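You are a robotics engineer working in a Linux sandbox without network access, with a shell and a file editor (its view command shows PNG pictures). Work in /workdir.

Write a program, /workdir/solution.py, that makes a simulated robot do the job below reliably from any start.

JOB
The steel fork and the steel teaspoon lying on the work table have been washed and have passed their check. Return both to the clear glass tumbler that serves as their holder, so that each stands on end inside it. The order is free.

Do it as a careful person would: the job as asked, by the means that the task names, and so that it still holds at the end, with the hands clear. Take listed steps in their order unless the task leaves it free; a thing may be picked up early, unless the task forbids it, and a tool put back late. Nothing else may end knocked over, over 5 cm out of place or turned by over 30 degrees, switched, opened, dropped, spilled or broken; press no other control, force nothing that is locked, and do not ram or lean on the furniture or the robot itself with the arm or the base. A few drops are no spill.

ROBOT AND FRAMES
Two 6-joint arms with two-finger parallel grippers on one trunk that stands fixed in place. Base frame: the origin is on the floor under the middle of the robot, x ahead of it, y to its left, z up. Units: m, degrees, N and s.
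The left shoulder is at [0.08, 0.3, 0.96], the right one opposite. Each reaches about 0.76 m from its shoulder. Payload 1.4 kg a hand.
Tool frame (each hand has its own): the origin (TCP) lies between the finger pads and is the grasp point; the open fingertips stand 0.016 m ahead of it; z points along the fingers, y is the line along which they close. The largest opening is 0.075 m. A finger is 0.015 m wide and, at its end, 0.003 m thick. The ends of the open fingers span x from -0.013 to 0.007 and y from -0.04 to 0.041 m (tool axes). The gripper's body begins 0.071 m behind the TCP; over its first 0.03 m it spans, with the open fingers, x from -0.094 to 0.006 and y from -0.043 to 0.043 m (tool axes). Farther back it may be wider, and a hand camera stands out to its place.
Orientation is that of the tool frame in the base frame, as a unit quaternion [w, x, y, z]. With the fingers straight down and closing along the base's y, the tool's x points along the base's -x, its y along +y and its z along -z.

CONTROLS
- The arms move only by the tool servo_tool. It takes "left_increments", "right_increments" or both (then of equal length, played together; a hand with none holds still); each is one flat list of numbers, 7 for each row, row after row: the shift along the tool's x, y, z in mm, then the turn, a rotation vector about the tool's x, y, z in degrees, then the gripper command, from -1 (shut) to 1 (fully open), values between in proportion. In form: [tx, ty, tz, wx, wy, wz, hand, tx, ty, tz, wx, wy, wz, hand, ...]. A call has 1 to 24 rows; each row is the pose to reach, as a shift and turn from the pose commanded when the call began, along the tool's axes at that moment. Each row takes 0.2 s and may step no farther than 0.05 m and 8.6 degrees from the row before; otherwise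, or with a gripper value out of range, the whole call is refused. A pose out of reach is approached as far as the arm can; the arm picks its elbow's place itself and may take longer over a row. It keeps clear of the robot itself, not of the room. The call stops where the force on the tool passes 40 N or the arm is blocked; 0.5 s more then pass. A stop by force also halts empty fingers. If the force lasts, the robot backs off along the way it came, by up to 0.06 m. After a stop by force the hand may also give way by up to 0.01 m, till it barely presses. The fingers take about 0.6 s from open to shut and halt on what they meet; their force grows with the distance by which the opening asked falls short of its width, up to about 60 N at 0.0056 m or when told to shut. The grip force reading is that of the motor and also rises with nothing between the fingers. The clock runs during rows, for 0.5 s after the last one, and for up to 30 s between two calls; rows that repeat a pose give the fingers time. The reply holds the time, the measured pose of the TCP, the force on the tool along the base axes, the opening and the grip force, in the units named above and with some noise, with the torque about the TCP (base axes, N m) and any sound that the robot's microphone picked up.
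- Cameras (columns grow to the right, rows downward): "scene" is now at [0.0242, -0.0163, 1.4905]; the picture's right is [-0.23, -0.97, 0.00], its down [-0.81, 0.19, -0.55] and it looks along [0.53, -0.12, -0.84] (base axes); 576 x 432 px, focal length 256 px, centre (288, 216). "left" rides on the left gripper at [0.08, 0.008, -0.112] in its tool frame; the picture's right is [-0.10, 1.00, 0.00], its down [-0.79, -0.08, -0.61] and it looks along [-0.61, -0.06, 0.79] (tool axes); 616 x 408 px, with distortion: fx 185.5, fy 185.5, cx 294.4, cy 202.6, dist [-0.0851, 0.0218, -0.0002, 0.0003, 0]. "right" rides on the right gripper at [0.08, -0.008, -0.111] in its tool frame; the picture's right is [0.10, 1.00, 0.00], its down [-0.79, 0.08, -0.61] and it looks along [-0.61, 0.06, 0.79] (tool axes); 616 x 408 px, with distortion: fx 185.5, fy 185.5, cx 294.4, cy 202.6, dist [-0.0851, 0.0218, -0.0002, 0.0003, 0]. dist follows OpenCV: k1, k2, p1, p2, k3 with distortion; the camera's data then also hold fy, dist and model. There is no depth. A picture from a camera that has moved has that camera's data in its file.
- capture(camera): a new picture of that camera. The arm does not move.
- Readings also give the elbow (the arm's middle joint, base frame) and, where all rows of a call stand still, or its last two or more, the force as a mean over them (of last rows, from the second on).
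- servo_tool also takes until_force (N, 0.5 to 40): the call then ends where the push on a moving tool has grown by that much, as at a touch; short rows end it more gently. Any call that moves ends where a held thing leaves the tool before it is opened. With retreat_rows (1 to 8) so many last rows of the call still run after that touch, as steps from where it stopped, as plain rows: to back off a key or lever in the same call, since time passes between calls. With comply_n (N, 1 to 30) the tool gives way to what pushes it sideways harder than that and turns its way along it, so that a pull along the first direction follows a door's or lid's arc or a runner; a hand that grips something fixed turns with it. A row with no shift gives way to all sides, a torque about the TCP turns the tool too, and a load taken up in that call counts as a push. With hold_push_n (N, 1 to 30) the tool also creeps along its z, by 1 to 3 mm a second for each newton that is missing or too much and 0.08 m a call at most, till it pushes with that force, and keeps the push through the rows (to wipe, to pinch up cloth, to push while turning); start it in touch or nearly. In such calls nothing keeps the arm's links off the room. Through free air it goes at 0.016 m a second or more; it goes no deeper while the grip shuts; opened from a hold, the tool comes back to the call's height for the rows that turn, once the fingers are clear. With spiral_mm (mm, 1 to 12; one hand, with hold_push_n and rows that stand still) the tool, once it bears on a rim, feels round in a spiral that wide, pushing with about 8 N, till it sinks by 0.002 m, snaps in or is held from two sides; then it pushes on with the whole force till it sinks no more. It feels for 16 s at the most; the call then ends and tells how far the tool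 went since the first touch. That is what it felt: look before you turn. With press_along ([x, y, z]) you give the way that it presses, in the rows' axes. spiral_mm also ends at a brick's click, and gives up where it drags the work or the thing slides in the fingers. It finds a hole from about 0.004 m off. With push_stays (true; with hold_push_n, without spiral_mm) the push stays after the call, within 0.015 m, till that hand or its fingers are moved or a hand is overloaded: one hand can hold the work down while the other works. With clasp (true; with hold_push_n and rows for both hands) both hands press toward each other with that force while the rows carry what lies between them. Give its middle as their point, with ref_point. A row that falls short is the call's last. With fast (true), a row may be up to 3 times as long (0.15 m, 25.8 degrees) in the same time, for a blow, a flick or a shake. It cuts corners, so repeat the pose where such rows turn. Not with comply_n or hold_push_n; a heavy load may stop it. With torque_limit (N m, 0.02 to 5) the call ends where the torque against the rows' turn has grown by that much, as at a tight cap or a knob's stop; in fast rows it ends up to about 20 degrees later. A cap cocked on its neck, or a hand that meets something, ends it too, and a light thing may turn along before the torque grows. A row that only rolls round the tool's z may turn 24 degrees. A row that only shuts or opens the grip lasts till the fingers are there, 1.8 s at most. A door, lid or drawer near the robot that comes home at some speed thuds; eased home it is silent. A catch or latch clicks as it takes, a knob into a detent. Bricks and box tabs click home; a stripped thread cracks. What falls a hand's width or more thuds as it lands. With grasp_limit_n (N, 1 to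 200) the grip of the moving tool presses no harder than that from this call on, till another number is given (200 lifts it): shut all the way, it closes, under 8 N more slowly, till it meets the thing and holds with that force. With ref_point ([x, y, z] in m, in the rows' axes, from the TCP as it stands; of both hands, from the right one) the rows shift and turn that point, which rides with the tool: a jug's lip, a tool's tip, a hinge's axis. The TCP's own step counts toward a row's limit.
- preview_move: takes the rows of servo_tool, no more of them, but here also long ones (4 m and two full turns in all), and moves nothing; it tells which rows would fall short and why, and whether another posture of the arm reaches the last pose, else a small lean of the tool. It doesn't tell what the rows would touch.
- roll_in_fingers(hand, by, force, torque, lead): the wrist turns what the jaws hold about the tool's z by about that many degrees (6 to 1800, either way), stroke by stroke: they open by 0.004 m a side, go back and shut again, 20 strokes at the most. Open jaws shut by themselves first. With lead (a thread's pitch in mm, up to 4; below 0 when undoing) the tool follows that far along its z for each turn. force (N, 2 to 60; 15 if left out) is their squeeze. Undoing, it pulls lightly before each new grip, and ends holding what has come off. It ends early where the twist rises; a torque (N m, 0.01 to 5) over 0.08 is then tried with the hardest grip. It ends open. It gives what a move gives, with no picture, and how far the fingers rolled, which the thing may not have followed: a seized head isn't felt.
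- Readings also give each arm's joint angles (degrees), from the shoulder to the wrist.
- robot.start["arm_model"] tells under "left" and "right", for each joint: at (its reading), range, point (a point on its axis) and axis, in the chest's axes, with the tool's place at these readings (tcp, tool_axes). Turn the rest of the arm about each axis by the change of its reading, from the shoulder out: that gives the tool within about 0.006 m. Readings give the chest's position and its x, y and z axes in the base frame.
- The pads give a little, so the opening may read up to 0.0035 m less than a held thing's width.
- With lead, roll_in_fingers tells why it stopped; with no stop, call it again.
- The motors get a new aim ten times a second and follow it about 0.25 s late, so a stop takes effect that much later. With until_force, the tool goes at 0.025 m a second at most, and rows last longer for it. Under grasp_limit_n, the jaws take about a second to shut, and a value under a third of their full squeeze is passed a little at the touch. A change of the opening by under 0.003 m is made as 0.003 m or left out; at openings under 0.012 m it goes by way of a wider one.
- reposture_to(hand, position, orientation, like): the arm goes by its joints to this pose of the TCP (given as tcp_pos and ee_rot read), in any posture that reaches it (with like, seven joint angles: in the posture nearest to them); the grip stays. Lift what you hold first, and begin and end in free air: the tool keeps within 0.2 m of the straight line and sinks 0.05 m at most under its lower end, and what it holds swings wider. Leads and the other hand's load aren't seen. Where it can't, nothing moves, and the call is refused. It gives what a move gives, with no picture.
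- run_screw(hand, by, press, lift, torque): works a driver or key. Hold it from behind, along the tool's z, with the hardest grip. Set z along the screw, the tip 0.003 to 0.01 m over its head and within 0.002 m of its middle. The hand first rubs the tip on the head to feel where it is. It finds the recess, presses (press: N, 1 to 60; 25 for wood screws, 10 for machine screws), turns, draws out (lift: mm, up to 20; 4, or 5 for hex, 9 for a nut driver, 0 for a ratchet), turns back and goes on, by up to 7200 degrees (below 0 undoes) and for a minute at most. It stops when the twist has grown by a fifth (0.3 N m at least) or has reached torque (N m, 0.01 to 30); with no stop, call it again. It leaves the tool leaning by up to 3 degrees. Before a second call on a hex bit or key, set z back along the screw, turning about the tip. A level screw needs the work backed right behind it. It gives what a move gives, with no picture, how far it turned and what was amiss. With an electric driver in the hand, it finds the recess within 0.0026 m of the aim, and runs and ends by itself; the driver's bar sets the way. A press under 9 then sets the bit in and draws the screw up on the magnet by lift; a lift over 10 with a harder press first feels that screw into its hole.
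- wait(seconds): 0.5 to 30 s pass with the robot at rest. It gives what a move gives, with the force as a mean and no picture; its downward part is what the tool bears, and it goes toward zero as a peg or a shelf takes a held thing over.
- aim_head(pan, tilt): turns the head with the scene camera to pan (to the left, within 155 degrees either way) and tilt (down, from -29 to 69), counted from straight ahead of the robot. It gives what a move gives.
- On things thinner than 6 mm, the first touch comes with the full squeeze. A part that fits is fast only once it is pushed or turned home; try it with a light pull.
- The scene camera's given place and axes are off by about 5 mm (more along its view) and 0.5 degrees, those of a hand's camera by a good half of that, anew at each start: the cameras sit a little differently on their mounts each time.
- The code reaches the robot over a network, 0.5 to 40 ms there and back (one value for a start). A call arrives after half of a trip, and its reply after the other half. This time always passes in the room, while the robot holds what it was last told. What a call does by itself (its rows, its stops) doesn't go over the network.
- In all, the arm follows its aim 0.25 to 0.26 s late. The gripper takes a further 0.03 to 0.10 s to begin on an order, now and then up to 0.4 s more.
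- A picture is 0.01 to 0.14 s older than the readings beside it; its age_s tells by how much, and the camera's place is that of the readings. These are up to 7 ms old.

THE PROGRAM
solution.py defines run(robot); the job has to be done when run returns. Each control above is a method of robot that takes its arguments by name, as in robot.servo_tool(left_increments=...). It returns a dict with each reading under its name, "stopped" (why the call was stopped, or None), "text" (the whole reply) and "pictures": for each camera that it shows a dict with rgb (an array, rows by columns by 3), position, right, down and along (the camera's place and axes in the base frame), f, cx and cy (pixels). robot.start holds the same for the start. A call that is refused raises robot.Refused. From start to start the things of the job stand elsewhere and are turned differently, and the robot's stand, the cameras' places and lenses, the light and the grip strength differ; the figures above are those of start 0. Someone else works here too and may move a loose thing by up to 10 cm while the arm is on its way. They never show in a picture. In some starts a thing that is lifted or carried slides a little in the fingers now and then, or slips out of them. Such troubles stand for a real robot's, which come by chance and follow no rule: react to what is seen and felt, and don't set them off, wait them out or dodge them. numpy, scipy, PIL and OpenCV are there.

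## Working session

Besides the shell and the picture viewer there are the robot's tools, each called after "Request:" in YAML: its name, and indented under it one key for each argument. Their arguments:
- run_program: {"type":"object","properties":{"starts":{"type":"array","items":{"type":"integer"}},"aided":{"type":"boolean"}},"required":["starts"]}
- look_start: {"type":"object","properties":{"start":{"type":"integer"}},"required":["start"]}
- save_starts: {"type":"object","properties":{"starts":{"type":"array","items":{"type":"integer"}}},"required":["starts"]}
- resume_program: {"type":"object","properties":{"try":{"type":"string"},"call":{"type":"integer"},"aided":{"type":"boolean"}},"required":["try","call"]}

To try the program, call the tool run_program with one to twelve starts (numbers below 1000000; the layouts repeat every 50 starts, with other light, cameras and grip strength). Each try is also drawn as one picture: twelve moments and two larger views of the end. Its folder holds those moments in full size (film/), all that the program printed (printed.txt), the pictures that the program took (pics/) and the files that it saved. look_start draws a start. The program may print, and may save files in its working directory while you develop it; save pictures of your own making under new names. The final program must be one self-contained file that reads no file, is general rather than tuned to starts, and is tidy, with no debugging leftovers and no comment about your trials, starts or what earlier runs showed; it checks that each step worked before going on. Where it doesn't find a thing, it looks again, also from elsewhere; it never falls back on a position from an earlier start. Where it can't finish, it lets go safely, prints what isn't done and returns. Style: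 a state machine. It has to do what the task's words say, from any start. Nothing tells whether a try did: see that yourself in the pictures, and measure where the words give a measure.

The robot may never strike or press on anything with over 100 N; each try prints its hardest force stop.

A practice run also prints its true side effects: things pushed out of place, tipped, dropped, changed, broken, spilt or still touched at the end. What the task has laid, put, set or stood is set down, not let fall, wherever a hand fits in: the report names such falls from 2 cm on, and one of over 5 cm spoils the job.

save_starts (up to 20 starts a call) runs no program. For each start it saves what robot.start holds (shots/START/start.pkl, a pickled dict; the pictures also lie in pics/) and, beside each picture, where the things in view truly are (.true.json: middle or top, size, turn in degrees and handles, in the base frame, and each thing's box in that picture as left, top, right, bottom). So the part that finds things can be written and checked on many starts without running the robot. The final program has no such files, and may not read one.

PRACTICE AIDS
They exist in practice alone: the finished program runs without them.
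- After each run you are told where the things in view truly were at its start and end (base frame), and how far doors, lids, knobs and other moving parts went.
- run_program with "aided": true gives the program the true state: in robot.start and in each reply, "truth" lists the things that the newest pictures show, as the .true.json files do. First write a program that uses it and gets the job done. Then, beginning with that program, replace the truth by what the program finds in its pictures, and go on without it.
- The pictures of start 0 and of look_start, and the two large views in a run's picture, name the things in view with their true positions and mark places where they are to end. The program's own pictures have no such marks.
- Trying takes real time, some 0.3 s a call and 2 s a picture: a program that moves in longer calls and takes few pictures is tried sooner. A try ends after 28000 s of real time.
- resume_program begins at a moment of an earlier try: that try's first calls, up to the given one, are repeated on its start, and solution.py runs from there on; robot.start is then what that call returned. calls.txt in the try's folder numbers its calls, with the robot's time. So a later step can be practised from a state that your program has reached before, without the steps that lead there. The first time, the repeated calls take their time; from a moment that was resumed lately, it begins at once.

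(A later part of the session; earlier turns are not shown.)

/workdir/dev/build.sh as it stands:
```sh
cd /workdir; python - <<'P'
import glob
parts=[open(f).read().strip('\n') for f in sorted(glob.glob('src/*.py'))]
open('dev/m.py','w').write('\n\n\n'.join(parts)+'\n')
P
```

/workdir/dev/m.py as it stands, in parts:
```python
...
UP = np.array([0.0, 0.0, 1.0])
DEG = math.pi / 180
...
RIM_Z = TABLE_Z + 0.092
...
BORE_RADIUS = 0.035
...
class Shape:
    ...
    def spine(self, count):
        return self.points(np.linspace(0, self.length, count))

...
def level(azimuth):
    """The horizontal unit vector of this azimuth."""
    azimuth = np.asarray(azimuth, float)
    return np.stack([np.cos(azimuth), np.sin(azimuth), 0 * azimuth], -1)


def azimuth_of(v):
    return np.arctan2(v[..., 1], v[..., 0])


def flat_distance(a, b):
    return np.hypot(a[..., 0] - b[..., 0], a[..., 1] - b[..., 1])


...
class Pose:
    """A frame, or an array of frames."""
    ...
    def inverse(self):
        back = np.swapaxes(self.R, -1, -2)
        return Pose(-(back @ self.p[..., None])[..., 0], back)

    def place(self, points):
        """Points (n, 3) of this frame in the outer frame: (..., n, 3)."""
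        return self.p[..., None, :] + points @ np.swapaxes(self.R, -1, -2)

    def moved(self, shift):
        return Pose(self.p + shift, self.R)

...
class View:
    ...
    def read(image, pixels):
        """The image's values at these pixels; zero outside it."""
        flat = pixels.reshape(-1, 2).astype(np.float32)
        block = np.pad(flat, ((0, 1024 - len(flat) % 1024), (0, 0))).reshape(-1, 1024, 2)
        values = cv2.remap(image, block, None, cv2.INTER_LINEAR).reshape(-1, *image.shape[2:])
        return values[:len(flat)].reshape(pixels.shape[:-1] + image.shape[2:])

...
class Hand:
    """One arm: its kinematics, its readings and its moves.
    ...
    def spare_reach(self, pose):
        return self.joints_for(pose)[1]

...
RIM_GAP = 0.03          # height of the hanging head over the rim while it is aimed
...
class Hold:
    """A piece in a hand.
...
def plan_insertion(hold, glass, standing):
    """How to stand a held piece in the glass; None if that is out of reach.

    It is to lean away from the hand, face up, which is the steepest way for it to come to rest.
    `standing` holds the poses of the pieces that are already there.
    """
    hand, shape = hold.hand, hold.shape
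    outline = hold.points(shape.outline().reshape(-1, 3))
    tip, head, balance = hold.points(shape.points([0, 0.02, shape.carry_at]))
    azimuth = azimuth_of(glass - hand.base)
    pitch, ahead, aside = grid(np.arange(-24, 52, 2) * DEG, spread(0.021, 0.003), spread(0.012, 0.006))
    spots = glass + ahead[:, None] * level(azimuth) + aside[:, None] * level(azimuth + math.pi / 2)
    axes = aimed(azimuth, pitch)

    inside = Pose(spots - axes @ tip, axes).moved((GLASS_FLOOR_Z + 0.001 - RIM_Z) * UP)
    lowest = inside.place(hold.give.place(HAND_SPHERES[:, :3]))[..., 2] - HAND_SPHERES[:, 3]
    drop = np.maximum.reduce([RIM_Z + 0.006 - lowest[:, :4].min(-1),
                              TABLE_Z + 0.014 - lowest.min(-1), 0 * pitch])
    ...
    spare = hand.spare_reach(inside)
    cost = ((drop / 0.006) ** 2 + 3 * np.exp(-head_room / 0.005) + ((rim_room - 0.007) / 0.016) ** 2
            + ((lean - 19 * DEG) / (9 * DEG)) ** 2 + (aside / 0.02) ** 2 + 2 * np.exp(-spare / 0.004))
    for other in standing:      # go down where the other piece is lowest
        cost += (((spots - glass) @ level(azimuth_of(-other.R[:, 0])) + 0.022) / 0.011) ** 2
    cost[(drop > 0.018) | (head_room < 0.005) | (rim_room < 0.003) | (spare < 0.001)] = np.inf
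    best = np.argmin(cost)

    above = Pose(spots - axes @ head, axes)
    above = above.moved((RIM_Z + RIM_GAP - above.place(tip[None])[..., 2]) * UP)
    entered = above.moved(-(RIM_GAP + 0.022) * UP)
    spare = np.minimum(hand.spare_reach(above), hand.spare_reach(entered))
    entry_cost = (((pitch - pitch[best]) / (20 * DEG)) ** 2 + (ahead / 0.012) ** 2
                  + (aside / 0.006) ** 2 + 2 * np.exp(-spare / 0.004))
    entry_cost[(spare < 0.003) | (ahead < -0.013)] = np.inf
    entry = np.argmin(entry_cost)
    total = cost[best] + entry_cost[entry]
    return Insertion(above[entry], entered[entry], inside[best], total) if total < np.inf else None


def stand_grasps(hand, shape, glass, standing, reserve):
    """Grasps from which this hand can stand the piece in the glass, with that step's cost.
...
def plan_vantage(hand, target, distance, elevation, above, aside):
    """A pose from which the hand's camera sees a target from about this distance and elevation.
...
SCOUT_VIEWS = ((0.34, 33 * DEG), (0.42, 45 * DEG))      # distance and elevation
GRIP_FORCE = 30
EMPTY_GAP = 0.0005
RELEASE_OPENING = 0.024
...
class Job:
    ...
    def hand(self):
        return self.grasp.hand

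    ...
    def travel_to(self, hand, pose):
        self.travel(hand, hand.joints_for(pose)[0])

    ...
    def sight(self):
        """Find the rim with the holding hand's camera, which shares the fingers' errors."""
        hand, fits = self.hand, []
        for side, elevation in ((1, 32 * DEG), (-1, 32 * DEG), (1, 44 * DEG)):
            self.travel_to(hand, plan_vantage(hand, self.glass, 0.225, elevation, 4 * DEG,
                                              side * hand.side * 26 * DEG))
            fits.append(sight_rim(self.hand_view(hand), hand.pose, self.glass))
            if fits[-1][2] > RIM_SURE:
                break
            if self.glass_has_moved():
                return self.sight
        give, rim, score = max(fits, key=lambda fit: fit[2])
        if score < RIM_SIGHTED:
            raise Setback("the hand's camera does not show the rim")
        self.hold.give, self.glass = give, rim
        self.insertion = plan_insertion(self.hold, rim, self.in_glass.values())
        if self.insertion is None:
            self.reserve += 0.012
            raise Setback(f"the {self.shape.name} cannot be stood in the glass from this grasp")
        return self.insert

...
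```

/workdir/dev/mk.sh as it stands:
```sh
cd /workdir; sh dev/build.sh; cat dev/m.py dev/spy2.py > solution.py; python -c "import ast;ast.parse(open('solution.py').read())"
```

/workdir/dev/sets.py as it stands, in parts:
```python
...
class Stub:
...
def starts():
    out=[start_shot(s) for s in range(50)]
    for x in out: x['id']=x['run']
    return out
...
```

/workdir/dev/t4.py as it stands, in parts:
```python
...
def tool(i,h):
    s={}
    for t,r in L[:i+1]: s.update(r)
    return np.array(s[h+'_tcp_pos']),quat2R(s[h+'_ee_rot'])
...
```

View /workdir/dev/v.png

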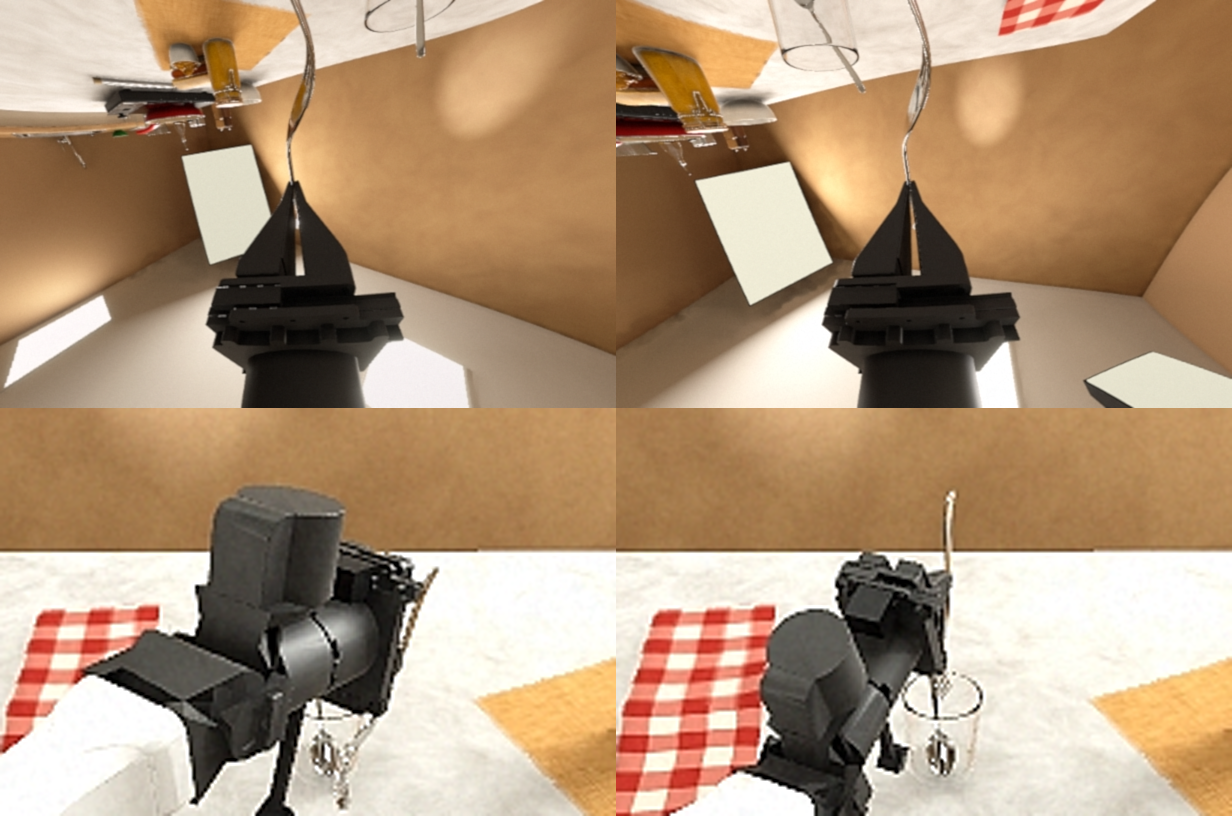

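```bash
cd /workdir; python - <<'E'
import glob,re,numpy as np
rows=[]
for f in sorted(glob.glob('runs/01[5-9]*/trace.txt')+glob.glob('runs/02*/trace.txt')):
    S=[]; L=open(f).read().split('\n'); hand=None
    for i,l in enumerate(L):
        if l.startswith('sight call'): S=[]
        if 'find_near' in l: n=l.split()[1][:4]
        if 'look left' in l or 'look right' in l: hand=l.split()[1][0]
        m=re.search(r'sight_rim (\S+) give \[(.*?)\] glass \[(.*?)\]',l)
        if m: S.append((float(m[1]),[float(x) for x in m[2].split()],[int(x) for x in m[3].split()]))
        if l.startswith('insert call'):
            m=re.search(r'\) \[(.*?)\]',L[i+1])
            if not m: continue
            e=[int(x) for x in m[1].split()]; gap=float(l.split('gap')[1].split()[0])
            nxt=next(x for x in L[i+1:] if x.startswith(('release','  SETBACK','sight')))[:60]
            rows.append((np.hypot(*e[:2]),f[5:16],n,hand,gap,e,l.split('cost')[1],S,nxt[:7] if nxt[0]!=' ' else nxt))
E=np.array([r[5] for r in rows]); print(len(rows),E.mean(0),E.std(0))
one=np.array([len(r[7])==1 for r in rows]); print('one view',one.sum(),E[one].std(0),'more',E[~one].std(0))
for r in sorted(rows,key=lambda r:-r[0])[:25]: print(*r[1:])
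print('--- multi view'); 
for r in rows:
    if len(r[7])>1: print(*r[1:])
print('--- failed'); 
for r in rows:
    if r[-1]!='release': print(*r[1:])
E
```

```text
109 [-2.29357798  0.11926606  1.16513761] [4.98493649 5.20360632 4.63634181]
one view 98 [4.59515753 4.59869103 4.62082685] more [7.56569028 8.19191296 3.58831897]
020_start72 fork l 8.4 [13, -14, -1]  1.9 [(0.48, [0.4, -0.8, 1.0], [-18, -5]), (0.45, [2.7, 3.6, 2.6], [-34, 8]), (0.59, [0.6, -1.2, 4.4], [1, -10])] release
022_start83 fork l 2.4 [-12, -13, -3]  8.4 [(0.28, [1.8, -8.4, 1.8], [-4, -6]), (0.66, [4.9, -5.5, 1.6], [6, -24])]   SETBACK Setback('the fork met something on its way down')
019_start61 fork l 8.7 [14, -9, -1]  0.8 [(0.84, [1.8, -1.5, 1.8], [6, -12])] release
022_start83 fork l 2.4 [-11, -12, -3]  5.1 [(0.38, [1.9, -6.6, 2.0], [-2, -6]), (0.61, [5.3, -5.7, 2.8], [5, -22]), (0.11, [-0.2, -8.3, -1.4], [-21, 0]), (0.62, [0.1, 3.0, 0.2], [-6, 0]), (0.7, [1.5, -7.1, 1.4], [9, -16]), (0.65, [0.1, 3.0, 1.2], [-7, 0])]   SETBACK Setback('the left hand was stopped: stopped in row
022_start83 fork l 2.4 [-10, -11, 4]  2.9 [(0.45, [1.4, -5.7, 0.8], [14, -11]), (0.66, [5.2, -6.2, 1.6], [5, -23])]   SETBACK Setback('the left hand was stopped: stopped in row
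015_start55 fork l 8.4 [-2, -12, -4]  1.4 [(0.93, [1.7, -1.7, 0.6], [1, -8])] release
018_start55 teas r 6.3 [-9, 8, 5]  0.5 [(0.88, [1.3, 3.0, -3.2], [-18, -6])] release
020_start67 fork l 7.9 [-9, -8, 0]  1.4 [(0.88, [0.2, 2.0, 1.8], [-15, 1]), (0.73, [0.2, 1.7, 3.6], [-12, -3]), (0.7, [-1.6, -1.9, 1.2], [-4, 9])] release
015_start55 teas r 6.6 [-9, 7, 6]  0.2 [(0.88, [1.4, 2.7, -2.6], [-18, -6])] release
019_start64 fork l 8.3 [7, -9, 2]  4.3 [(0.89, [-1.4, 4.0, 1.8], [-16, 4])] release
022_start96 teas r 6.5 [-11, -3, 6]  0.5 [(0.9, [2.3, 3.0, 2.0], [-14, -14])] release
015_start78 teas r 6.0 [-10, 5, 2]  3.7 [(0.71, [0.6, -3.2, -1.4], [5, 0])] release
022_start99 teas r 6.7 [6, 9, -9]  0.1 [(0.55, [0.2, 4.6, -1.6], [-9, 2]), (0.55, [2.2, 6.1, -1.6], [-9, -13]), (0.62, [-0.1, 4.0, -2.4], [-8, 3])] release
015_start70 teas r 6.6 [-5, 9, 0]  0.3 [(0.77, [-1.3, 3.4, -2.6], [-21, 9])] release
021_start88 teas r 6.2 [-10, 2, 5]  0.7 [(0.86, [-0.3, -0.7, -0.4], [-2, 0])] release
018_start91 fork l 7.7 [-10, 1, 1]  0.7 [(0.83, [-0.4, 3.4, 0.0], [-20, 5])] release
015_start86 teas r 6.3 [-9, 4, -1]  2.3 [(0.54, [-0.8, 7.7, 1.0], [-21, 4]), (0.47, [0.3, 6.9, 0.2], [-21, -4]), (0.45, [-1.7, 7.5, 1.2], [-10, 6])] release
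020_start73 teas r 6.3 [-9, 3, 7]  0.2 [(0.86, [1.2, 0.6, 1.8], [-5, -6])] release
018_start86 fork l 8.1 [-8, 5, -2]  3.2 [(0.66, [-1.1, 3.0, -3.0], [-11, 8])] release
019_start62 fork l 7.3 [5, -8, 7]  0.8 [(0.88, [1.0, 2.2, 2.4], [-8, -6])] release
019_start52 teas r 6.7 [-6, 7, 5]  0.1 [(0.93, [-0.2, 4.5, 0.6], [-23, 2])] release
019_start62 teas r 6.2 [-7, 6, 2]  1.1 [(0.86, [0.1, -0.5, -2.0], [-4, 1])] release
021_start81 teas r 6.4 [-9, 1, 1]  0.9 [(0.91, [-0.4, -2.4, -2.4], [5, 1])] release
020_start74 fork l 7.6 [0, -9, 3]  1.3 [(0.79, [2.4, 0.7, 3.6], [-8, -11])] release
022_start83 fork r 2.4 [7, -5, -9]  0.6 [(0.62, [0.2, 4.0, 1.2], [-5, -3])] release
--- multi view
015_start86 teas r 6.3 [-9, 4, -1]  2.3 [(0.54, [-0.8, 7.7, 1.0], [-21, 4]), (0.47, [0.3, 6.9, 0.2], [-21, -4]), (0.45, [-1.7, 7.5, 1.2], [-10, 6])] release
018_start86 teas r 6.6 [-2, 5, -5]  2.8 [(0.49, [-1.6, 7.3, 3.2], [-18, 3]), (0.49, [0.1, 6.4, -2.0], [-20, 0]), (0.58, [-0.7, 5.9, 0.8], [-18, 5])] release
019_start65 teas r 6.2 [-2, 6, 4]  1.0 [(0.65, [1.2, 5.2, 2.2], [-16, -3]), (0.71, [-0.7, 2.3, -0.6], [0, 5]), (0.66, [3.2, 4.1, 3.0], [-13, -8]), (0.72, [-0.4, 2.2, 0.8], [-2, 6]), (0.65, [3.2, 3.9, 4.2], [-11, -7])] release
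020_start67 fork l 7.9 [-9, -8, 0]  1.4 [(0.88, [0.2, 2.0, 1.8], [-15, 1]), (0.73, [0.2, 1.7, 3.6], [-12, -3]), (0.7, [-1.6, -1.9, 1.2], [-4, 9])] release
020_start72 fork l 8.4 [13, -14, -1]  1.9 [(0.48, [0.4, -0.8, 1.0], [-18, -5]), (0.45, [2.7, 3.6, 2.6], [-34, 8]), (0.59, [0.6, -1.2, 4.4], [1, -10])] release
020_start76 fork l 8.5 [0, -2, -2]  4.2 [(0.93, [-0.5, 3.3, -0.4], [-9, 2]), (0.78, [-0.4, 2.6, 1.6], [-5, 3])] release
021_start83 teas r 6.8 [1, 0, -4]  1.0 [(0.79, [0.7, 3.9, 1.0], [-8, -2]), (0.72, [1.9, -8.9, 0.8], [14, -20]), (0.67, [0.1, 3.2, 0.8], [-7, 0]), (0.71, [1.5, -6.2, 1.4], [8, -16]), (0.72, [-0.0, 3.0, 0.0], [-7, 0]), (0.73, [2.2, -7.0, 2.2], [10, -18]), (0.66, [0.2, 3.3, 0.0], [-8, -1]), (0.7, [1.6, -6.1, 1.2], [4, -15]), (0.7, [0.0, 2.9, -0.4], [-7, -1]), (0.72, [1.9, -9.5, 0.4], [16, -21]), (0.65, [0.2, 3.2, 0.6], [-6, 0]), (0.73, [1.6, -5.9, 0.4], [4, -15]), (0.68, [0.0, 3.0, -0.2], [-7, -1]), (0.44, [1.8, -9.2, -4.8], [-17, -4]), (0.66, [0.1, 3.1, 0.4], [-6, 1]), (0.66, [1.6, -6.8, 2.0], [6, -16]), (0.7, [0.0, 2.9, 0.0], [-7, 0]), (0.72, [2.0, -8.8, 1.4], [13, -19]), (0.65, [0.2, 3.2, 0.6], [-7, 0]), (0.64, [1.6, -8.1, 1.4], [12, -18]), (0.7, [0.0, 2.9, 0.0], [-8, 0]), (0.45, [1.6, -9.3, -4.8], [-10, -7]), (0.65, [0.2, 3.3, 1.4], [-7, 0]), (0.68, [1.6, -6.2, 1.2], [7, -16]), (0.72, [0.1, 3.0, 0.0], [-8, -1]), (0.73, [2.0, -8.8, 1.4], [12, -19]), (0.64, [0.2, 2.2, 0.4], [-3, 1]), (0.7, [1.6, -6.2, 2.4], [9, -17]), (0.71, [0.1, 2.9, -1.0], [-6, 0])] release
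022_start83 fork l 2.4 [-10, -11, 4]  2.9 [(0.45, [1.4, -5.7, 0.8], [14, -11]), (0.66, [5.2, -6.2, 1.6], [5, -23])]   SETBACK Setback('the left hand was stopped: stopped in row
022_start83 fork l 2.4 [-12, -13, -3]  8.4 [(0.28, [1.8, -8.4, 1.8], [-4, -6]), (0.66, [4.9, -5.5, 1.6], [6, -24])]   SETBACK Setback('the fork met something on its way down')
022_start83 fork l 2.4 [-11, -12, -3]  5.1 [(0.38, [1.9, -6.6, 2.0], [-2, -6]), (0.61, [5.3, -5.7, 2.8], [5, -22]), (0.11, [-0.2, -8.3, -1.4], [-21, 0]), (0.62, [0.1, 3.0, 0.2], [-6, 0]), (0.7, [1.5, -7.1, 1.4], [9, -16]), (0.65, [0.1, 3.0, 1.2], [-7, 0])]   SETBACK Setback('the left hand was stopped: stopped in row
022_start99 teas r 6.7 [6, 9, -9]  0.1 [(0.55, [0.2, 4.6, -1.6], [-9, 2]), (0.55, [2.2, 6.1, -1.6], [-9, -13]), (0.62, [-0.1, 4.0, -2.4], [-8, 3])] release
--- failed
015_start55 fork r 8.0 [-6, 4, -6]  1.3 [(0.85, [0.8, 2.6, -3.0], [-15, -5])]   SETBACK Setback('the fork met something on its way down')
022_start83 fork l 2.4 [-10, -11, 4]  2.9 [(0.45, [1.4, -5.7, 0.8], [14, -11]), (0.66, [5.2, -6.2, 1.6], [5, -23])]   SETBACK Setback('the left hand was stopped: stopped in row
022_start83 fork l 2.4 [-12, -13, -3]  8.4 [(0.28, [1.8, -8.4, 1.8], [-4, -6]), (0.66, [4.9, -5.5, 1.6], [6, -24])]   SETBACK Setback('the fork met something on its way down')
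022_start83 fork l 2.4 [-11, -12, -3]  5.1 [(0.38, [1.9, -6.6, 2.0], [-2, -6]), (0.61, [5.3, -5.7, 2.8], [5, -22]), (0.11, [-0.2, -8.3, -1.4], [-21, 0]), (0.62, [0.1, 3.0, 0.2], [-6, 0]), (0.7, [1.5, -7.1, 1.4], [9, -16]), (0.65, [0.1, 3.0, 1.2], [-7, 0])]   SETBACK Setback('the left hand was stopped: stopped in row
```

```bash
cd /workdir; cat dev/t22.py; cp dev/m.py dev/m_old.py; python - <<'E'
def sub(f,a,b):
    s=open(f).read(); assert s.count(a)==1,(f,a,s.count(a)); open(f,'w').write(s.replace(a,b))
P='src/40_plan.py'
sub(P,'''    above = Pose(spots - axes @ head, axes)
    above = above.moved((RIM_Z + RIM_GAP - above.place(tip[None])[..., 2]) * UP)
    entered = above.moved(-(RIM_GAP + 0.022) * UP)
    spare = np.minimum(hand.spare_reach(above), hand.spare_reach(entered))
    entry_cost = (((pitch - pitch[best]) / (20 * DEG)) ** 2 + (ahead / 0.012) ** 2
                  + (aside / 0.006) ** 2 + 2 * np.exp(-spare / 0.004))
    entry_cost[(spare < 0.003) | (ahead < -0.013)] = np.inf
''','''    above = Pose(spots - axes @ tip, axes).moved(RIM_GAP * UP)
    entered = above.moved(-(RIM_GAP + 0.022) * UP)
    points = entered.place(outline)
    to_wall = BORE_RADIUS - flat_distance(points, glass)
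    tip_room = to_wall[:, :3].min(-1)
    head_room = np.where(points[..., 2] < RIM_Z + 0.004, to_wall, 1).min(-1)
    spare = np.minimum(hand.spare_reach(above), hand.spare_reach(entered))
    entry_cost = (((pitch - pitch[best]) / (20 * DEG)) ** 2 + 20 * np.exp(-tip_room / 0.005)
                  + 5 * np.exp(-head_room / 0.005) + 2 * np.exp(-spare / 0.004))
    entry_cost[(spare < 0.003) | (np.minimum(tip_room, head_room) < 0.006)] = np.inf
''')
sub(P,"    tip, head, balance = hold.points(shape.points([0, 0.02, shape.carry_at]))\n","    tip, balance = hold.points(shape.points([0, shape.carry_at]))\n")
J='src/50_job.py'
sub(J,'''        for side, elevation in ((1, 32 * DEG), (-1, 32 * DEG), (1, 44 * DEG)):
            self.travel_to(hand, plan_vantage(hand, self.glass, 0.225, elevation, 4 * DEG,
                                              side * hand.side * 26 * DEG))
''','''        for elevation, above, outward in SIGHT_VIEWS:
            self.travel_to(hand, plan_vantage(hand, self.glass, 0.225, elevation, above,
                                              outward * hand.side))
''')
sub(J,'''GRIP_FORCE = 30
''','''SIGHT_VIEWS = DEG * np.array([(32, 4, 26), (36, 14, 26), (32, 8, -26)])     # see plan_vantage
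GRIP_FORCE = 30
''')
E
sh dev/build.sh; cd dev; cat > t42.py <<'E'
from sets import *
import m, m_old
st=pickle.load(open('/workdir/shots/0/start.pkl','rb'))
S=starts()
for s in sorted(S,key=lambda s:-s['truth']['floor']['top'][0])[::3]:
    g=np.r_[s['truth']['floor']['top'][:2],RIM_Z]; line=f"{s['id']:7} {g[:2]} "
    for name in('SPOON','FORK'):
      for n in('left','right'):
        for M in(m_old,m):
            sh=getattr(M,name); h=M.Hand(Stub(st),n); best=None
            for gr,c in M.stand_grasps(h,sh,g,[],0.006):
                if best is None or c+gr.awkwardness<best[0]: best=(c+gr.awkwardness,gr)
            if best is None: line+=' |     --      '; continue
            hold=M.Hold(h,sh,sh.stand_at,best[1].tool.inverse(),M.IDENTITY); ins=M.plan_insertion(hold,g,[])
            if ins is None: line+=f' | {best[0]:4.1f}   --   '; continue
            tip=ins.above.place(hold.points(sh.spine(1)))[0]; a=level(azimuth_of(g-h.base))
            line+=f" | {best[0]:4.1f} t{(tip-g)@a*1000:3.0f} p{-np.arcsin(ins.above.R[2,2])/DEG:3.0f}"
    print(line)
E
python t42.py
```

```text
from sets import *
import time
def desc(hold,g,ins):
    if ins is None: return '  --  '
    sh=hold.shape; P=ins.inside; t,b=P.place(hold.points(sh.points([0,sh.carry_at]))); a=unit((g-hold.hand.base)*[1,1,0])
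    return f"{np.arcsin(unit(b-t)@a)/DEG:.0f}/{(t-g)@a*1000:.0f}/{(t[2]-GLASS_FLOOR_Z)*1000:.0f}"
S=sorted(starts(),key=lambda s:s['truth']['floor']['top'][0])
for s in S[::12]+S[-6:]:
    hands=[hand_of(s,'left'),hand_of(s,'right')]; g=np.r_[s['truth']['floor']['top'][:2],RIM_Z]
    for h in hands:
        out=f"{s['id']:6} {g[:2]} {h.name[0]} {flat_distance(g,h.base):.3f}"
        for sh in PIECES:
            t0=time.time(); G=list(stand_grasps(h,sh,g,[],0.006))
            if not G: out+=' -'; continue
            gr,c=min(G,key=lambda x:x[1]+x[0].awkwardness); out+=f" | tilt {np.arcsin(gr.tool.R[0,2])/DEG:3.0f} c {c:.1f}:"
            out+=f" {time.time()-t0:.1f}s"
            for dr,pe in((0,0),(0.012,-4),(0.012,7),(0.022,2)):
                R=turn([0,pe*DEG,0]); hold=Hold(h,sh,sh.stand_at,gr.tool.inverse(),Pose(WRIST_PIVOT-R@WRIST_PIVOT,R)); gg=g+dr*unit((g-h.base)*[1,1,0])
                out+=' '+desc(hold,gg,plan_insertion(hold,gg,[]))
        print(out,flush=True)
shot28  [ 0.818 -0.214]  |     --       |     --       |  3.5 t  0 p-10 |  3.5 t -6 p-10 |     --       |     --       |  1.9 t-15 p-18 |  2.3 t -6 p-20
shot18  [ 0.768 -0.087]  | 23.7 t  7 p-18 | 23.5 t  0 p-16 |  1.3 t -4 p -4 |  1.3 t -6 p -4 |  9.9 t-11 p-24 | 10.2 t-12 p-24 |  1.0 t-14 p-12 |  1.4 t -6 p-14
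shot41  [0.76  0.021]  |  2.3 t -3 p -8 |  2.3 t -6 p -8 |  4.3 t  1 p-12 |  4.2 t -6 p-10 |  1.4 t-13 p-16 |  1.8 t -6 p-18 |  2.5 t-14 p-20 |  2.9 t -6 p-24
shot17  [ 0.753 -0.033]  |  4.1 t  1 p-12 |  4.0 t -3 p-10 |  1.4 t -0 p -6 |  1.4 t -3 p -6 |  2.3 t-14 p-20 |  2.8 t -6 p-24 |  1.0 t-14 p-12 |  1.4 t -6 p-14
shot31  [ 0.744 -0.062]  |  5.6 t  1 p-12 |  5.5 t -6 p-10 |  1.0 t -2 p -2 |  1.1 t -3 p -2 |  3.0 t-14 p-22 |  3.6 t -9 p-24 |  0.7 t-16 p -8 |  1.1 t -6 p-10
shot24  [ 0.735 -0.014]  |  1.4 t -3 p -6 |  1.5 t -6 p -6 |  1.2 t -1 p -4 |  1.2 t -6 p -2 |  1.1 t-17 p-12 |  1.5 t -6 p-16 |  0.9 t-15 p-10 |  1.3 t -6 p-12
shot16  [ 0.733 -0.176]  |     --       |     --       |  0.4 t -4 p  6 |  0.5 t -3 p  6 | 21.6 t -2 p-18 | 21.8 t -3 p-18 |  0.5 t-17 p  2 |  0.8 t -6 p -0
shot47  [0.719 0.055]  |  0.5 t -3 p  2 |  0.6 t -3 p  2 |  1.7 t  0 p -8 |  1.7 t -6 p -6 |  0.6 t-17 p -4 |  1.0 t -6 p -6 |  1.2 t-14 p-14 |  1.7 t -6 p-16
shot37  [0.704 0.077]  |  0.4 t -4 p  6 |  0.5 t -3 p  6 |  1.5 t -3 p -6 |  1.5 t -6 p -6 |  0.5 t-17 p  4 |  0.8 t -6 p  2 |  1.1 t-14 p-14 |  1.6 t -6 p-16
shot10  [0.698 0.114]  |  0.3 t -5 p  8 |  0.5 t -3 p  8 |  2.9 t -1 p-12 |  2.9 t -6 p-10 |  0.4 t-18 p  6 |  0.8 t -6 p  2 |  1.7 t-12 p-18 |  2.2 t -6 p-20
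shot32  [0.695 0.055]  |  0.4 t -4 p  6 |  0.5 t -3 p  6 |  1.0 t -2 p -2 |  1.1 t -3 p -2 |  0.5 t-17 p  4 |  0.8 t -6 p  2 |  0.8 t-16 p -8 |  1.2 t -6 p-12
shot3   [ 0.675 -0.137]  |  2.2 t  1 p-10 |  2.2 t -6 p -8 |  0.3 t -6 p 16 |  0.4 t -3 p 16 |  1.4 t-13 p-16 |  1.8 t -6 p-18 |  0.4 t-18 p 12 |  0.7 t -6 p  8
shot38  [0.643 0.026]  |  0.3 t -5 p 14 |  0.4 t -3 p 14 |  0.3 t -5 p  8 |  0.5 t -3 p  8 |  0.4 t-17 p 10 |  0.7 t -6 p  8 |  0.4 t-17 p  4 |  0.8 t -6 p  2
shot0   [ 0.61  -0.175]  |  1.0 t -2 p -2 |  1.1 t -3 p -2 |  0.3 t -6 p 22 |  0.4 t -3 p 22 |  0.7 t-16 p -8 |  1.2 t -6 p-10 |  0.4 t-18 p 12 |  0.7 t -6 p  8
shot5   [ 0.589 -0.059]  |  0.3 t -6 p 16 |  0.4 t -3 p 16 |  0.3 t -6 p 22 |  0.4 t -3 p 22 |  0.4 t-18 p 12 |  0.7 t -6 p  8 |  0.4 t-18 p 12 |  0.7 t -6 p  8
shot11  [ 0.572 -0.036]  |  0.3 t -6 p 22 |  0.4 t -3 p 22 |  0.3 t -6 p 22 |  0.4 t -3 p 22 |  0.4 t-18 p 12 |  0.7 t -6 p  8 |  0.4 t-18 p 12 |  0.7 t -6 p  8
shot14  [0.549 0.105]  |  0.3 t -6 p 22 |  0.4 t -3 p 22 |  0.3 t -6 p 16 |  0.4 t -3 p 16 |  0.4 t-18 p 12 |  0.7 t -6 p  8 |  0.4 t-18 p 12 |  0.7 t -6 p  8
```

```bash
cd /workdir; sh dev/mk.sh
```

```text
(no output)
```

Request:
run_program:
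  starts: [90,83,72,86]
  aided: true

```text
start 90: the program ran to its end; ended at 179 s after 107 calls; force stops 0; side effects: none; picture: runs/023_start90/film.png
truly, at the start (base frame, m): fork middle [0.441, 0.306, 0.911], turned 3.0 degrees; tumbler top [0.646, 0.183, 0.912], turned -47.0 degrees; teaspoon middle [0.629, 0.044, 0.907], turned -79.0 degrees; utensil drawer middle [0.556, -0.4, 0.768], slid to 0.0 (shut 0.0, open 0.34)
truly, at the end (base frame, m): fork middle [0.675, 0.172, 0.99], turned 161.0 degrees; tumbler top [0.646, 0.183, 0.912], turned -47.0 degrees; teaspoon middle [0.66, 0.163, 0.973], turned 71.0 degrees; utensil drawer middle [0.556, -0.4, 0.768], slid to 0.0 (shut 0.0, open 0.34)
truly, parts that move: utensil drawer slides from 0 (shut) to 340 (open) mm: 0 at the start, 0 to 0 on the way, 0 at the end; cutlery drawer slides from 0 (shut) to 340 (open) mm: 0 at the start, 0 to 0 on the way, 0 at the end; wire clamp lever turns from 0 (shut) to 155 (open) degrees: -0 at the start, -0 to -0 on the way, -0 at the end; wooden jar lid turns from 0 (shut) to 125 (open) degrees: -0 at the start, -0 to -0 on the way, -0 at the end
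The teaspoon stands in the glass.
The fork stands in the glass.

start 83: the program ran to its end; ended at 218 s after 127 calls; force stops 0; side effects: none; picture: runs/023_start83/film.png
truly, at the start (base frame, m): fork middle [0.563, 0.193, 0.911], turned -102.0 degrees; tumbler top [0.749, -0.029, 0.912], turned 178.0 degrees; teaspoon middle [0.459, -0.237, 0.907], turned -157.0 degrees; cutlery drawer middle [0.556, 0.077, 0.768], slid to 0.0 (shut 0.0, open 0.34); utensil drawer middle [0.556, -0.5, 0.768], slid to 0.0 (shut 0.0, open 0.34)
truly, at the end (base frame, m): fork middle [0.762, -0.032, 0.989], turned 168.0 degrees; tumbler top [0.749, -0.029, 0.912], turned 178.0 degrees; teaspoon middle [0.764, -0.025, 0.968], turned -135.0 degrees; utensil drawer middle [0.556, -0.5, 0.768], slid to 0.0 (shut 0.0, open 0.34)
truly, parts that move: cutlery drawer slides from 0 (shut) to 340 (open) mm: 0 at the start, 0 to 0 on the way, 0 at the end; utensil drawer slides from 0 (shut) to 340 (open) mm: 0 at the start, 0 to 0 on the way, 0 at the end; wire clamp lever turns from 0 (shut) to 155 (open) degrees: -0 at the start, -0 to -0 on the way, -0 at the end; wire clamp bow slides from 0 (shut) to 9 (open) mm: 1.5 at the start, 1.5 to 1.5 on the way, 1.5 at the end; wooden jar lid turns from 0 (shut) to 125 (open) degrees: -0 at the start, -0 to -0 on the way, -0 at the end; wire clamp loop turns from 0 (shut) to 235 (open) degrees: -0.3 at the start, -0.3 to -0.3 on the way, -0.3 at the end
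Setback in step 'approach': the teaspoon is not where it was seen
Setback in step 'sight': the left hand was stopped: stopped in row 10 (left hand): the held thing left the tool; the commanded pose is now the measured one
Setback in step 'insert': the left hand was stopped: stopped in row 16 (left hand): the arm was blocked; the commanded pose is now the measured one
Setback in step 'recover': the left hand was stopped: stopped in row 7 (left hand): the held thing left the tool; the commanded pose is now the measured one
The teaspoon stands in the glass.
The fork stands in the glass.

start 72: the program ran to its end; ended at 209 s after 128 calls; force stops 0; side effects: none; picture: runs/023_start72/film.png
truly, at the start (base frame, m): fork middle [0.489, 0.14, 0.911], turned 57.0 degrees; tumbler top [0.695, -0.025, 0.912], turned -89.0 degrees; teaspoon middle [0.532, -0.255, 0.907], turned 83.0 degrees; cutlery drawer middle [0.556, 0.077, 0.768], slid to 0.0 (shut 0.0, open 0.34); utensil drawer middle [0.556, -0.5, 0.768], slid to 0.0 (shut 0.0, open 0.34)
truly, at the end (base frame, m): fork middle [0.72, -0.044, 0.991], turned 146.0 degrees; tumbler top [0.695, -0.025, 0.912], turned -89.0 degrees; teaspoon middle [0.723, -0.026, 0.975], turned -127.0 degrees; utensil drawer middle [0.556, -0.5, 0.768], slid to 0.0 (shut 0.0, open 0.34)
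truly, parts that move: cutlery drawer slides from 0 (shut) to 340 (open) mm: 0 at the start, 0 to 0 on the way, 0 at the end; utensil drawer slides from 0 (shut) to 340 (open) mm: 0 at the start, 0 to 0 on the way, 0 at the end; wire clamp lever turns from 0 (shut) to 155 (open) degrees: -0 at the start, -0 to -0 on the way, -0 at the end; wooden jar lid turns from 0 (shut) to 125 (open) degrees: -0 at the start, -0 to -0 on the way, -0 at the end; wire clamp loop turns from 0 (shut) to 235 (open) degrees: -0.3 at the start, -0.3 to -0.3 on the way, -0.3 at the end; wire clamp bow slides from 0 (shut) to 9 (open) mm: 1.5 at the start, 1.5 to 1.5 on the way, 1.5 at the end
Setback in step 'sight': the right hand was stopped: stopped in row 9 (right hand): the held thing left the tool; the commanded pose is now the measured one
Setback in step 'pinch': the right hand was stopped: stopped in row 6 (right hand): the held thing left the tool; the commanded pose is now the measured one
The teaspoon stands in the glass.
The fork stands in the glass.

start 86: the program ran to its end; ended at 167 s after 91 calls; force stops 0; side effects: none; picture: runs/023_start86/film.png
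truly, at the start (base frame, m): fork middle [0.535, 0.141, 0.911], turned 45.0 degrees; tumbler top [0.783, -0.016, 0.912], turned -98.0 degrees; teaspoon middle [0.588, -0.132, 0.907], turned -31.0 degrees; utensil drawer middle [0.606, -0.5, 0.768], slid to 0.0 (shut 0.0, open 0.34); cutlery drawer middle [0.606, 0.077, 0.768], slid to 0.0 (shut 0.0, open 0.34)
truly, at the end (base frame, m): fork middle [0.805, -0.036, 0.99], turned 138.0 degrees; tumbler top [0.782, -0.015, 0.912], turned -96.0 degrees; teaspoon middle [0.808, -0.029, 0.976], turned -162.0 degrees
truly, parts that move: utensil drawer slides from 0 (shut) to 340 (open) mm: 0 at the start, 0 to 0 on the way, 0 at the end; cutlery drawer slides from 0 (shut) to 340 (open) mm: 0 at the start, 0 to 0 on the way, 0 at the end; wire clamp lever turns from 0 (shut) to 155 (open) degrees: -0 at the start, -0 to -0 on the way, -0 at the end; wooden jar lid turns from 0 (shut) to 125 (open) degrees: -0 at the start, -0 to -0 on the way, -0 at the end; wire clamp bow slides from 0 (shut) to 9 (open) mm: 1.5 at the start, 1.5 to 1.5 on the way, 1.5 at the end; wire clamp loop turns from 0 (shut) to 235 (open) degrees: -0.3 at the start, -0.3 to -0.3 on the way, -0.3 at the end
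The teaspoon stands in the glass.
The fork stands in the glass.
```

```bash
cd /workdir; grep -v find_lying runs/023_start90/trace.txt | head -40 | cut -c1-170; echo; grep -v find_lying runs/023_start83/trace.txt | sed -n '35,200p' | cut -c1-200
```

```text
rise call 0 t 0   
survey call 2 t 4   
    look scene call 6 
      find_rim 0.86 [-6  5]
plan call 6 t 11   
      grasp left z [ 0.34  0.47 -0.81] x [-0.94  0.17 -0.3 ] st 0.078 awk 3.3 lay (array([0.46, 0.09, 0.9 ]), -90) 2.1s
approach call 6 t 11   
    look left call 9 
      find_near teaspoon 0.77 at [0.631 0.046 0.905] hd -77 err [ 2  2 -2] yaw -79.0 tilt 0 z [0.9, 0.914]
pinch call 9 t 21   
    look left call 16 
      find_near teaspoon 0.72 at [0.631 0.047 0.905] hd -79 err [ 2  3 -2] yaw -79.0 tilt 0 z [0.9, 0.914]
lay call 18 t 34 gap 2.0  
survey call 25 t 46   
    look scene call 28 
      find_rim 0.83 [-6  6]
plan call 28 t 52   
      grasp left z [ 0.1   0.   -0.99] x [0.99 0.   0.1 ] st 0.094 awk 0.0 lay None 0.0s
approach call 28 t 52   
    look left call 30 
      find_near teaspoon 0.85 at [0.452 0.091 0.899] hd -103 err [-3  4 -8] yaw -103.0 tilt 13 z [0.897, 0.918]
pinch call 30 t 57   
    look left call 38 
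      find_near teaspoon 0.72 at [0.454 0.09  0.902] hd -103 err [-1  3 -5] yaw -103.0 tilt 13 z [0.897, 0.918]
sight call 40 t 70 gap 6.5  
    look left call 42 
      sight_rim 0.88 give [-1.6 -1.8 -2.2] glass [5 8]
insert call 42 t 75 gap 6.5 true-model(ahead,left,up) [-5  4  0] z [1.012, 1.147] tilt 64 lag -8 cost 0.3
    look scene call 45 true-model(ahead,left,up) [-6  3  2] z [1.021, 1.163] tilt 78 lag 1
      find_rim 0.76 [-6  7]
      find_rim 0.76 [-6  7]
release call 51 t 88 gap 1.7 true-model(ahead,left,up) [-3  6  2] z [0.909, 1.051] tilt 97 lag 6 
survey call 54 t 94   
    look scene call 57 
      find_rim 0.80 [-5  5]
      find_standing teaspoon 0.49 at [0.667 0.192 0.976] hd 155 err [-6  6 -1] yaw 147.0 tilt 97 z [0.907, 1.047]
plan call 57 t 99   
      grasp left z [ 0.  0. -1.] x [-1.  0.  0.] st 0.102 awk 0.2 lay (array([0.43, 0.3 , 0.9 ]), -75) 1.2s
approach call 57 t 99   
    look left call 59 

    look scene call 39 
      find_rim 0.87 [-14  -3]
      find_standing teaspoon 0.52 at [ 0.75  -0.027  0.968] hd -135 err [-14  -2   0] yaw -135.0 tilt 55 z [0.907, 1.029]
plan call 39 t 74   
      grasp left z [-0.23  0.14 -0.96] x [ 0.97  0.03 -0.23] st 0.126 awk 0.3 lay None 1.2s
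approach call 39 t 74   
    look left call 41 
      find_near fork 0.78 at [0.547 0.188 0.906] hd -103 err [-16  -5  -5] yaw -102.0 tilt 0 z [0.9, 0.922]
pinch call 41 t 82   
    look left call 51 
      find_near fork 0.72 at [0.56  0.194 0.906] hd -102 err [-3  1 -5] yaw -102.0 tilt 0 z [0.9, 0.922]
    look left call 63 
      find_near fork 0.80 at [0.561 0.193 0.908] hd -101 err [-1  0 -3] yaw -101.0 tilt 0 z [0.9, 0.922]
sight call 65 t 118 gap 2.4  
   !! 66 stopped in row 10 (left hand): the held thing left the tool; the commanded pose is now the measured one None []
  SETBACK Setback('the left hand was stopped: stopped in row 10 (left hand): the held thing left the tool; the commanded pose is now the measured one')
recover call 66 t 120 gap 0.0  
survey call 67 t 122   
    look scene call 70 
      find_rim 0.87 [-14  -4]
      find_standing teaspoon 0.53 at [ 0.749 -0.027  0.968] hd -135 err [-15  -2   0] yaw -135.0 tilt 55 z [0.907, 1.029]
plan call 70 t 128   
      grasp left z [-0.34  0.13 -0.93] x [ 0.94  0.05 -0.34] st 0.126 awk 0.5 lay None 1.6s
approach call 70 t 128   
    look left call 72 
      find_near fork 0.39 at [0.522 0.123 0.901] hd -138 err [-27  -5  -8] yaw -138.0 tilt 99 z [0.89, 0.928]
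      find_near fork/down 0.37 at [0.502 0.111 0.907] hd -141 err [-47 -17  -2] yaw -138.0 tilt 99 z [0.89, 0.928]
      find_near fork/edge 0.60 at [0.536 0.139 0.896] hd -140 err [-13  11 -13] yaw -138.0 tilt 99 z [0.89, 0.928]
      find_near fork/edge 0.48 at [0.501 0.104 0.913] hd -134 err [-48 -24   4] yaw -138.0 tilt 99 z [0.89, 0.928]
pinch call 72 t 135   
    look left call 85 
      find_near fork 0.40 at [0.545 0.131 0.905] hd -138 err [-4  3 -4] yaw -138.0 tilt 99 z [0.89, 0.928]
      find_near fork/down 0.19 at [0.521 0.106 0.903] hd -137 err [-28 -22  -6] yaw -138.0 tilt 99 z [0.89, 0.928]
      find_near fork/edge 0.42 at [0.541 0.129 0.901] hd -145 err [-8  1 -8] yaw -138.0 tilt 99 z [0.89, 0.928]
      find_near fork/edge 0.36 at [0.52  0.102 0.903] hd -131 err [-29 -26  -6] yaw -138.0 tilt 99 z [0.89, 0.928]
    look left call 99 
      find_near fork 0.41 at [0.544 0.131 0.908] hd -138 err [-5  3 -1] yaw -138.0 tilt 99 z [0.89, 0.928]
      find_near fork/down 0.26 at [0.536 0.122 0.906] hd -140 err [-13  -6  -3] yaw -138.0 tilt 99 z [0.89, 0.928]
      find_near fork/edge 0.51 at [0.54  0.13  0.906] hd -143 err [-9  2 -3] yaw -138.0 tilt 99 z [0.89, 0.928]
      find_near fork/edge 0.48 at [0.519 0.102 0.906] hd -132 err [-30 -26  -3] yaw -138.0 tilt 99 z [0.89, 0.928]
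    look left call 113 
      find_near fork 0.47 at [0.543 0.129 0.907] hd -136 err [-6  1 -2] yaw -138.0 tilt 99 z [0.89, 0.928]
      find_near fork/down 0.27 at [0.556 0.14  0.904] hd -138 err [ 7 12 -5] yaw -138.0 tilt 99 z [0.89, 0.928]
      find_near fork/edge 0.50 at [0.542 0.131 0.905] hd -142 err [-7  3 -4] yaw -138.0 tilt 99 z [0.89, 0.928]
      find_near fork/edge 0.46 at [0.518 0.1   0.905] hd -130 err [-31 -28  -4] yaw -138.0 tilt 99 z [0.89, 0.928]
sight call 115 t 198 gap 2.0  
    look left call 117 
      sight_rim 0.51 give [ 0.7 -6.2 -0.2] glass [ 19 -11]
    look scene call 118 
      find_rim 0.16 [-15 -10]
      find_rim 0.39 [-78  85]
    look left call 120 
      sight_rim 0.73 give [ 2.  -5.4  3.2] glass [ 16 -15]
insert call 120 t 203 gap 2.0 true-model(ahead,left,up) [ 10 -16   1] z [1.03, 1.174] tilt 96 lag -0 cost 11.8
   !! 121 stopped in row 16 (left hand): the arm was blocked; the commanded pose is now the measured one None []
  SETBACK Setback('the left hand was stopped: stopped in row 16 (left hand): the arm was blocked; the commanded pose is now the measured one')
recover call 121 t 207 gap 2.0  
   !! 122 stopped in row 7 (left hand): the held thing left the tool; the commanded pose is now the measured one None []
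  SETBACK Setback('the left hand was stopped: stopped in row 7 (left hand): the held thing left the tool; the commanded pose is now the measured one')
recover call 122 t 210 gap 0.0  
survey call 123 t 211   
    look scene call 127 
      find_rim 0.82 [-15  -2]
      find_standing teaspoon 0.44 at [ 0.759 -0.034  0.975] hd 148 err [-5 -9  7] yaw -135.0 tilt 55 z [0.907, 1.029]
      find_standing fork 0.23 at [ 0.7   -0.029  1.001] hd -61 err [-62   3  12] yaw 168.0 tilt 176 z [0.971, 1.006]
plan call 127 t 218   
finish call 127 t 218   
report call 127 t 218   
END 127 218.4 [('fork', array([13, -3, -3]), [0.971, 1.006], 176), ('teaspoon', array([ 15,   4, -24]), [0.907, 1.029], 55)]
```

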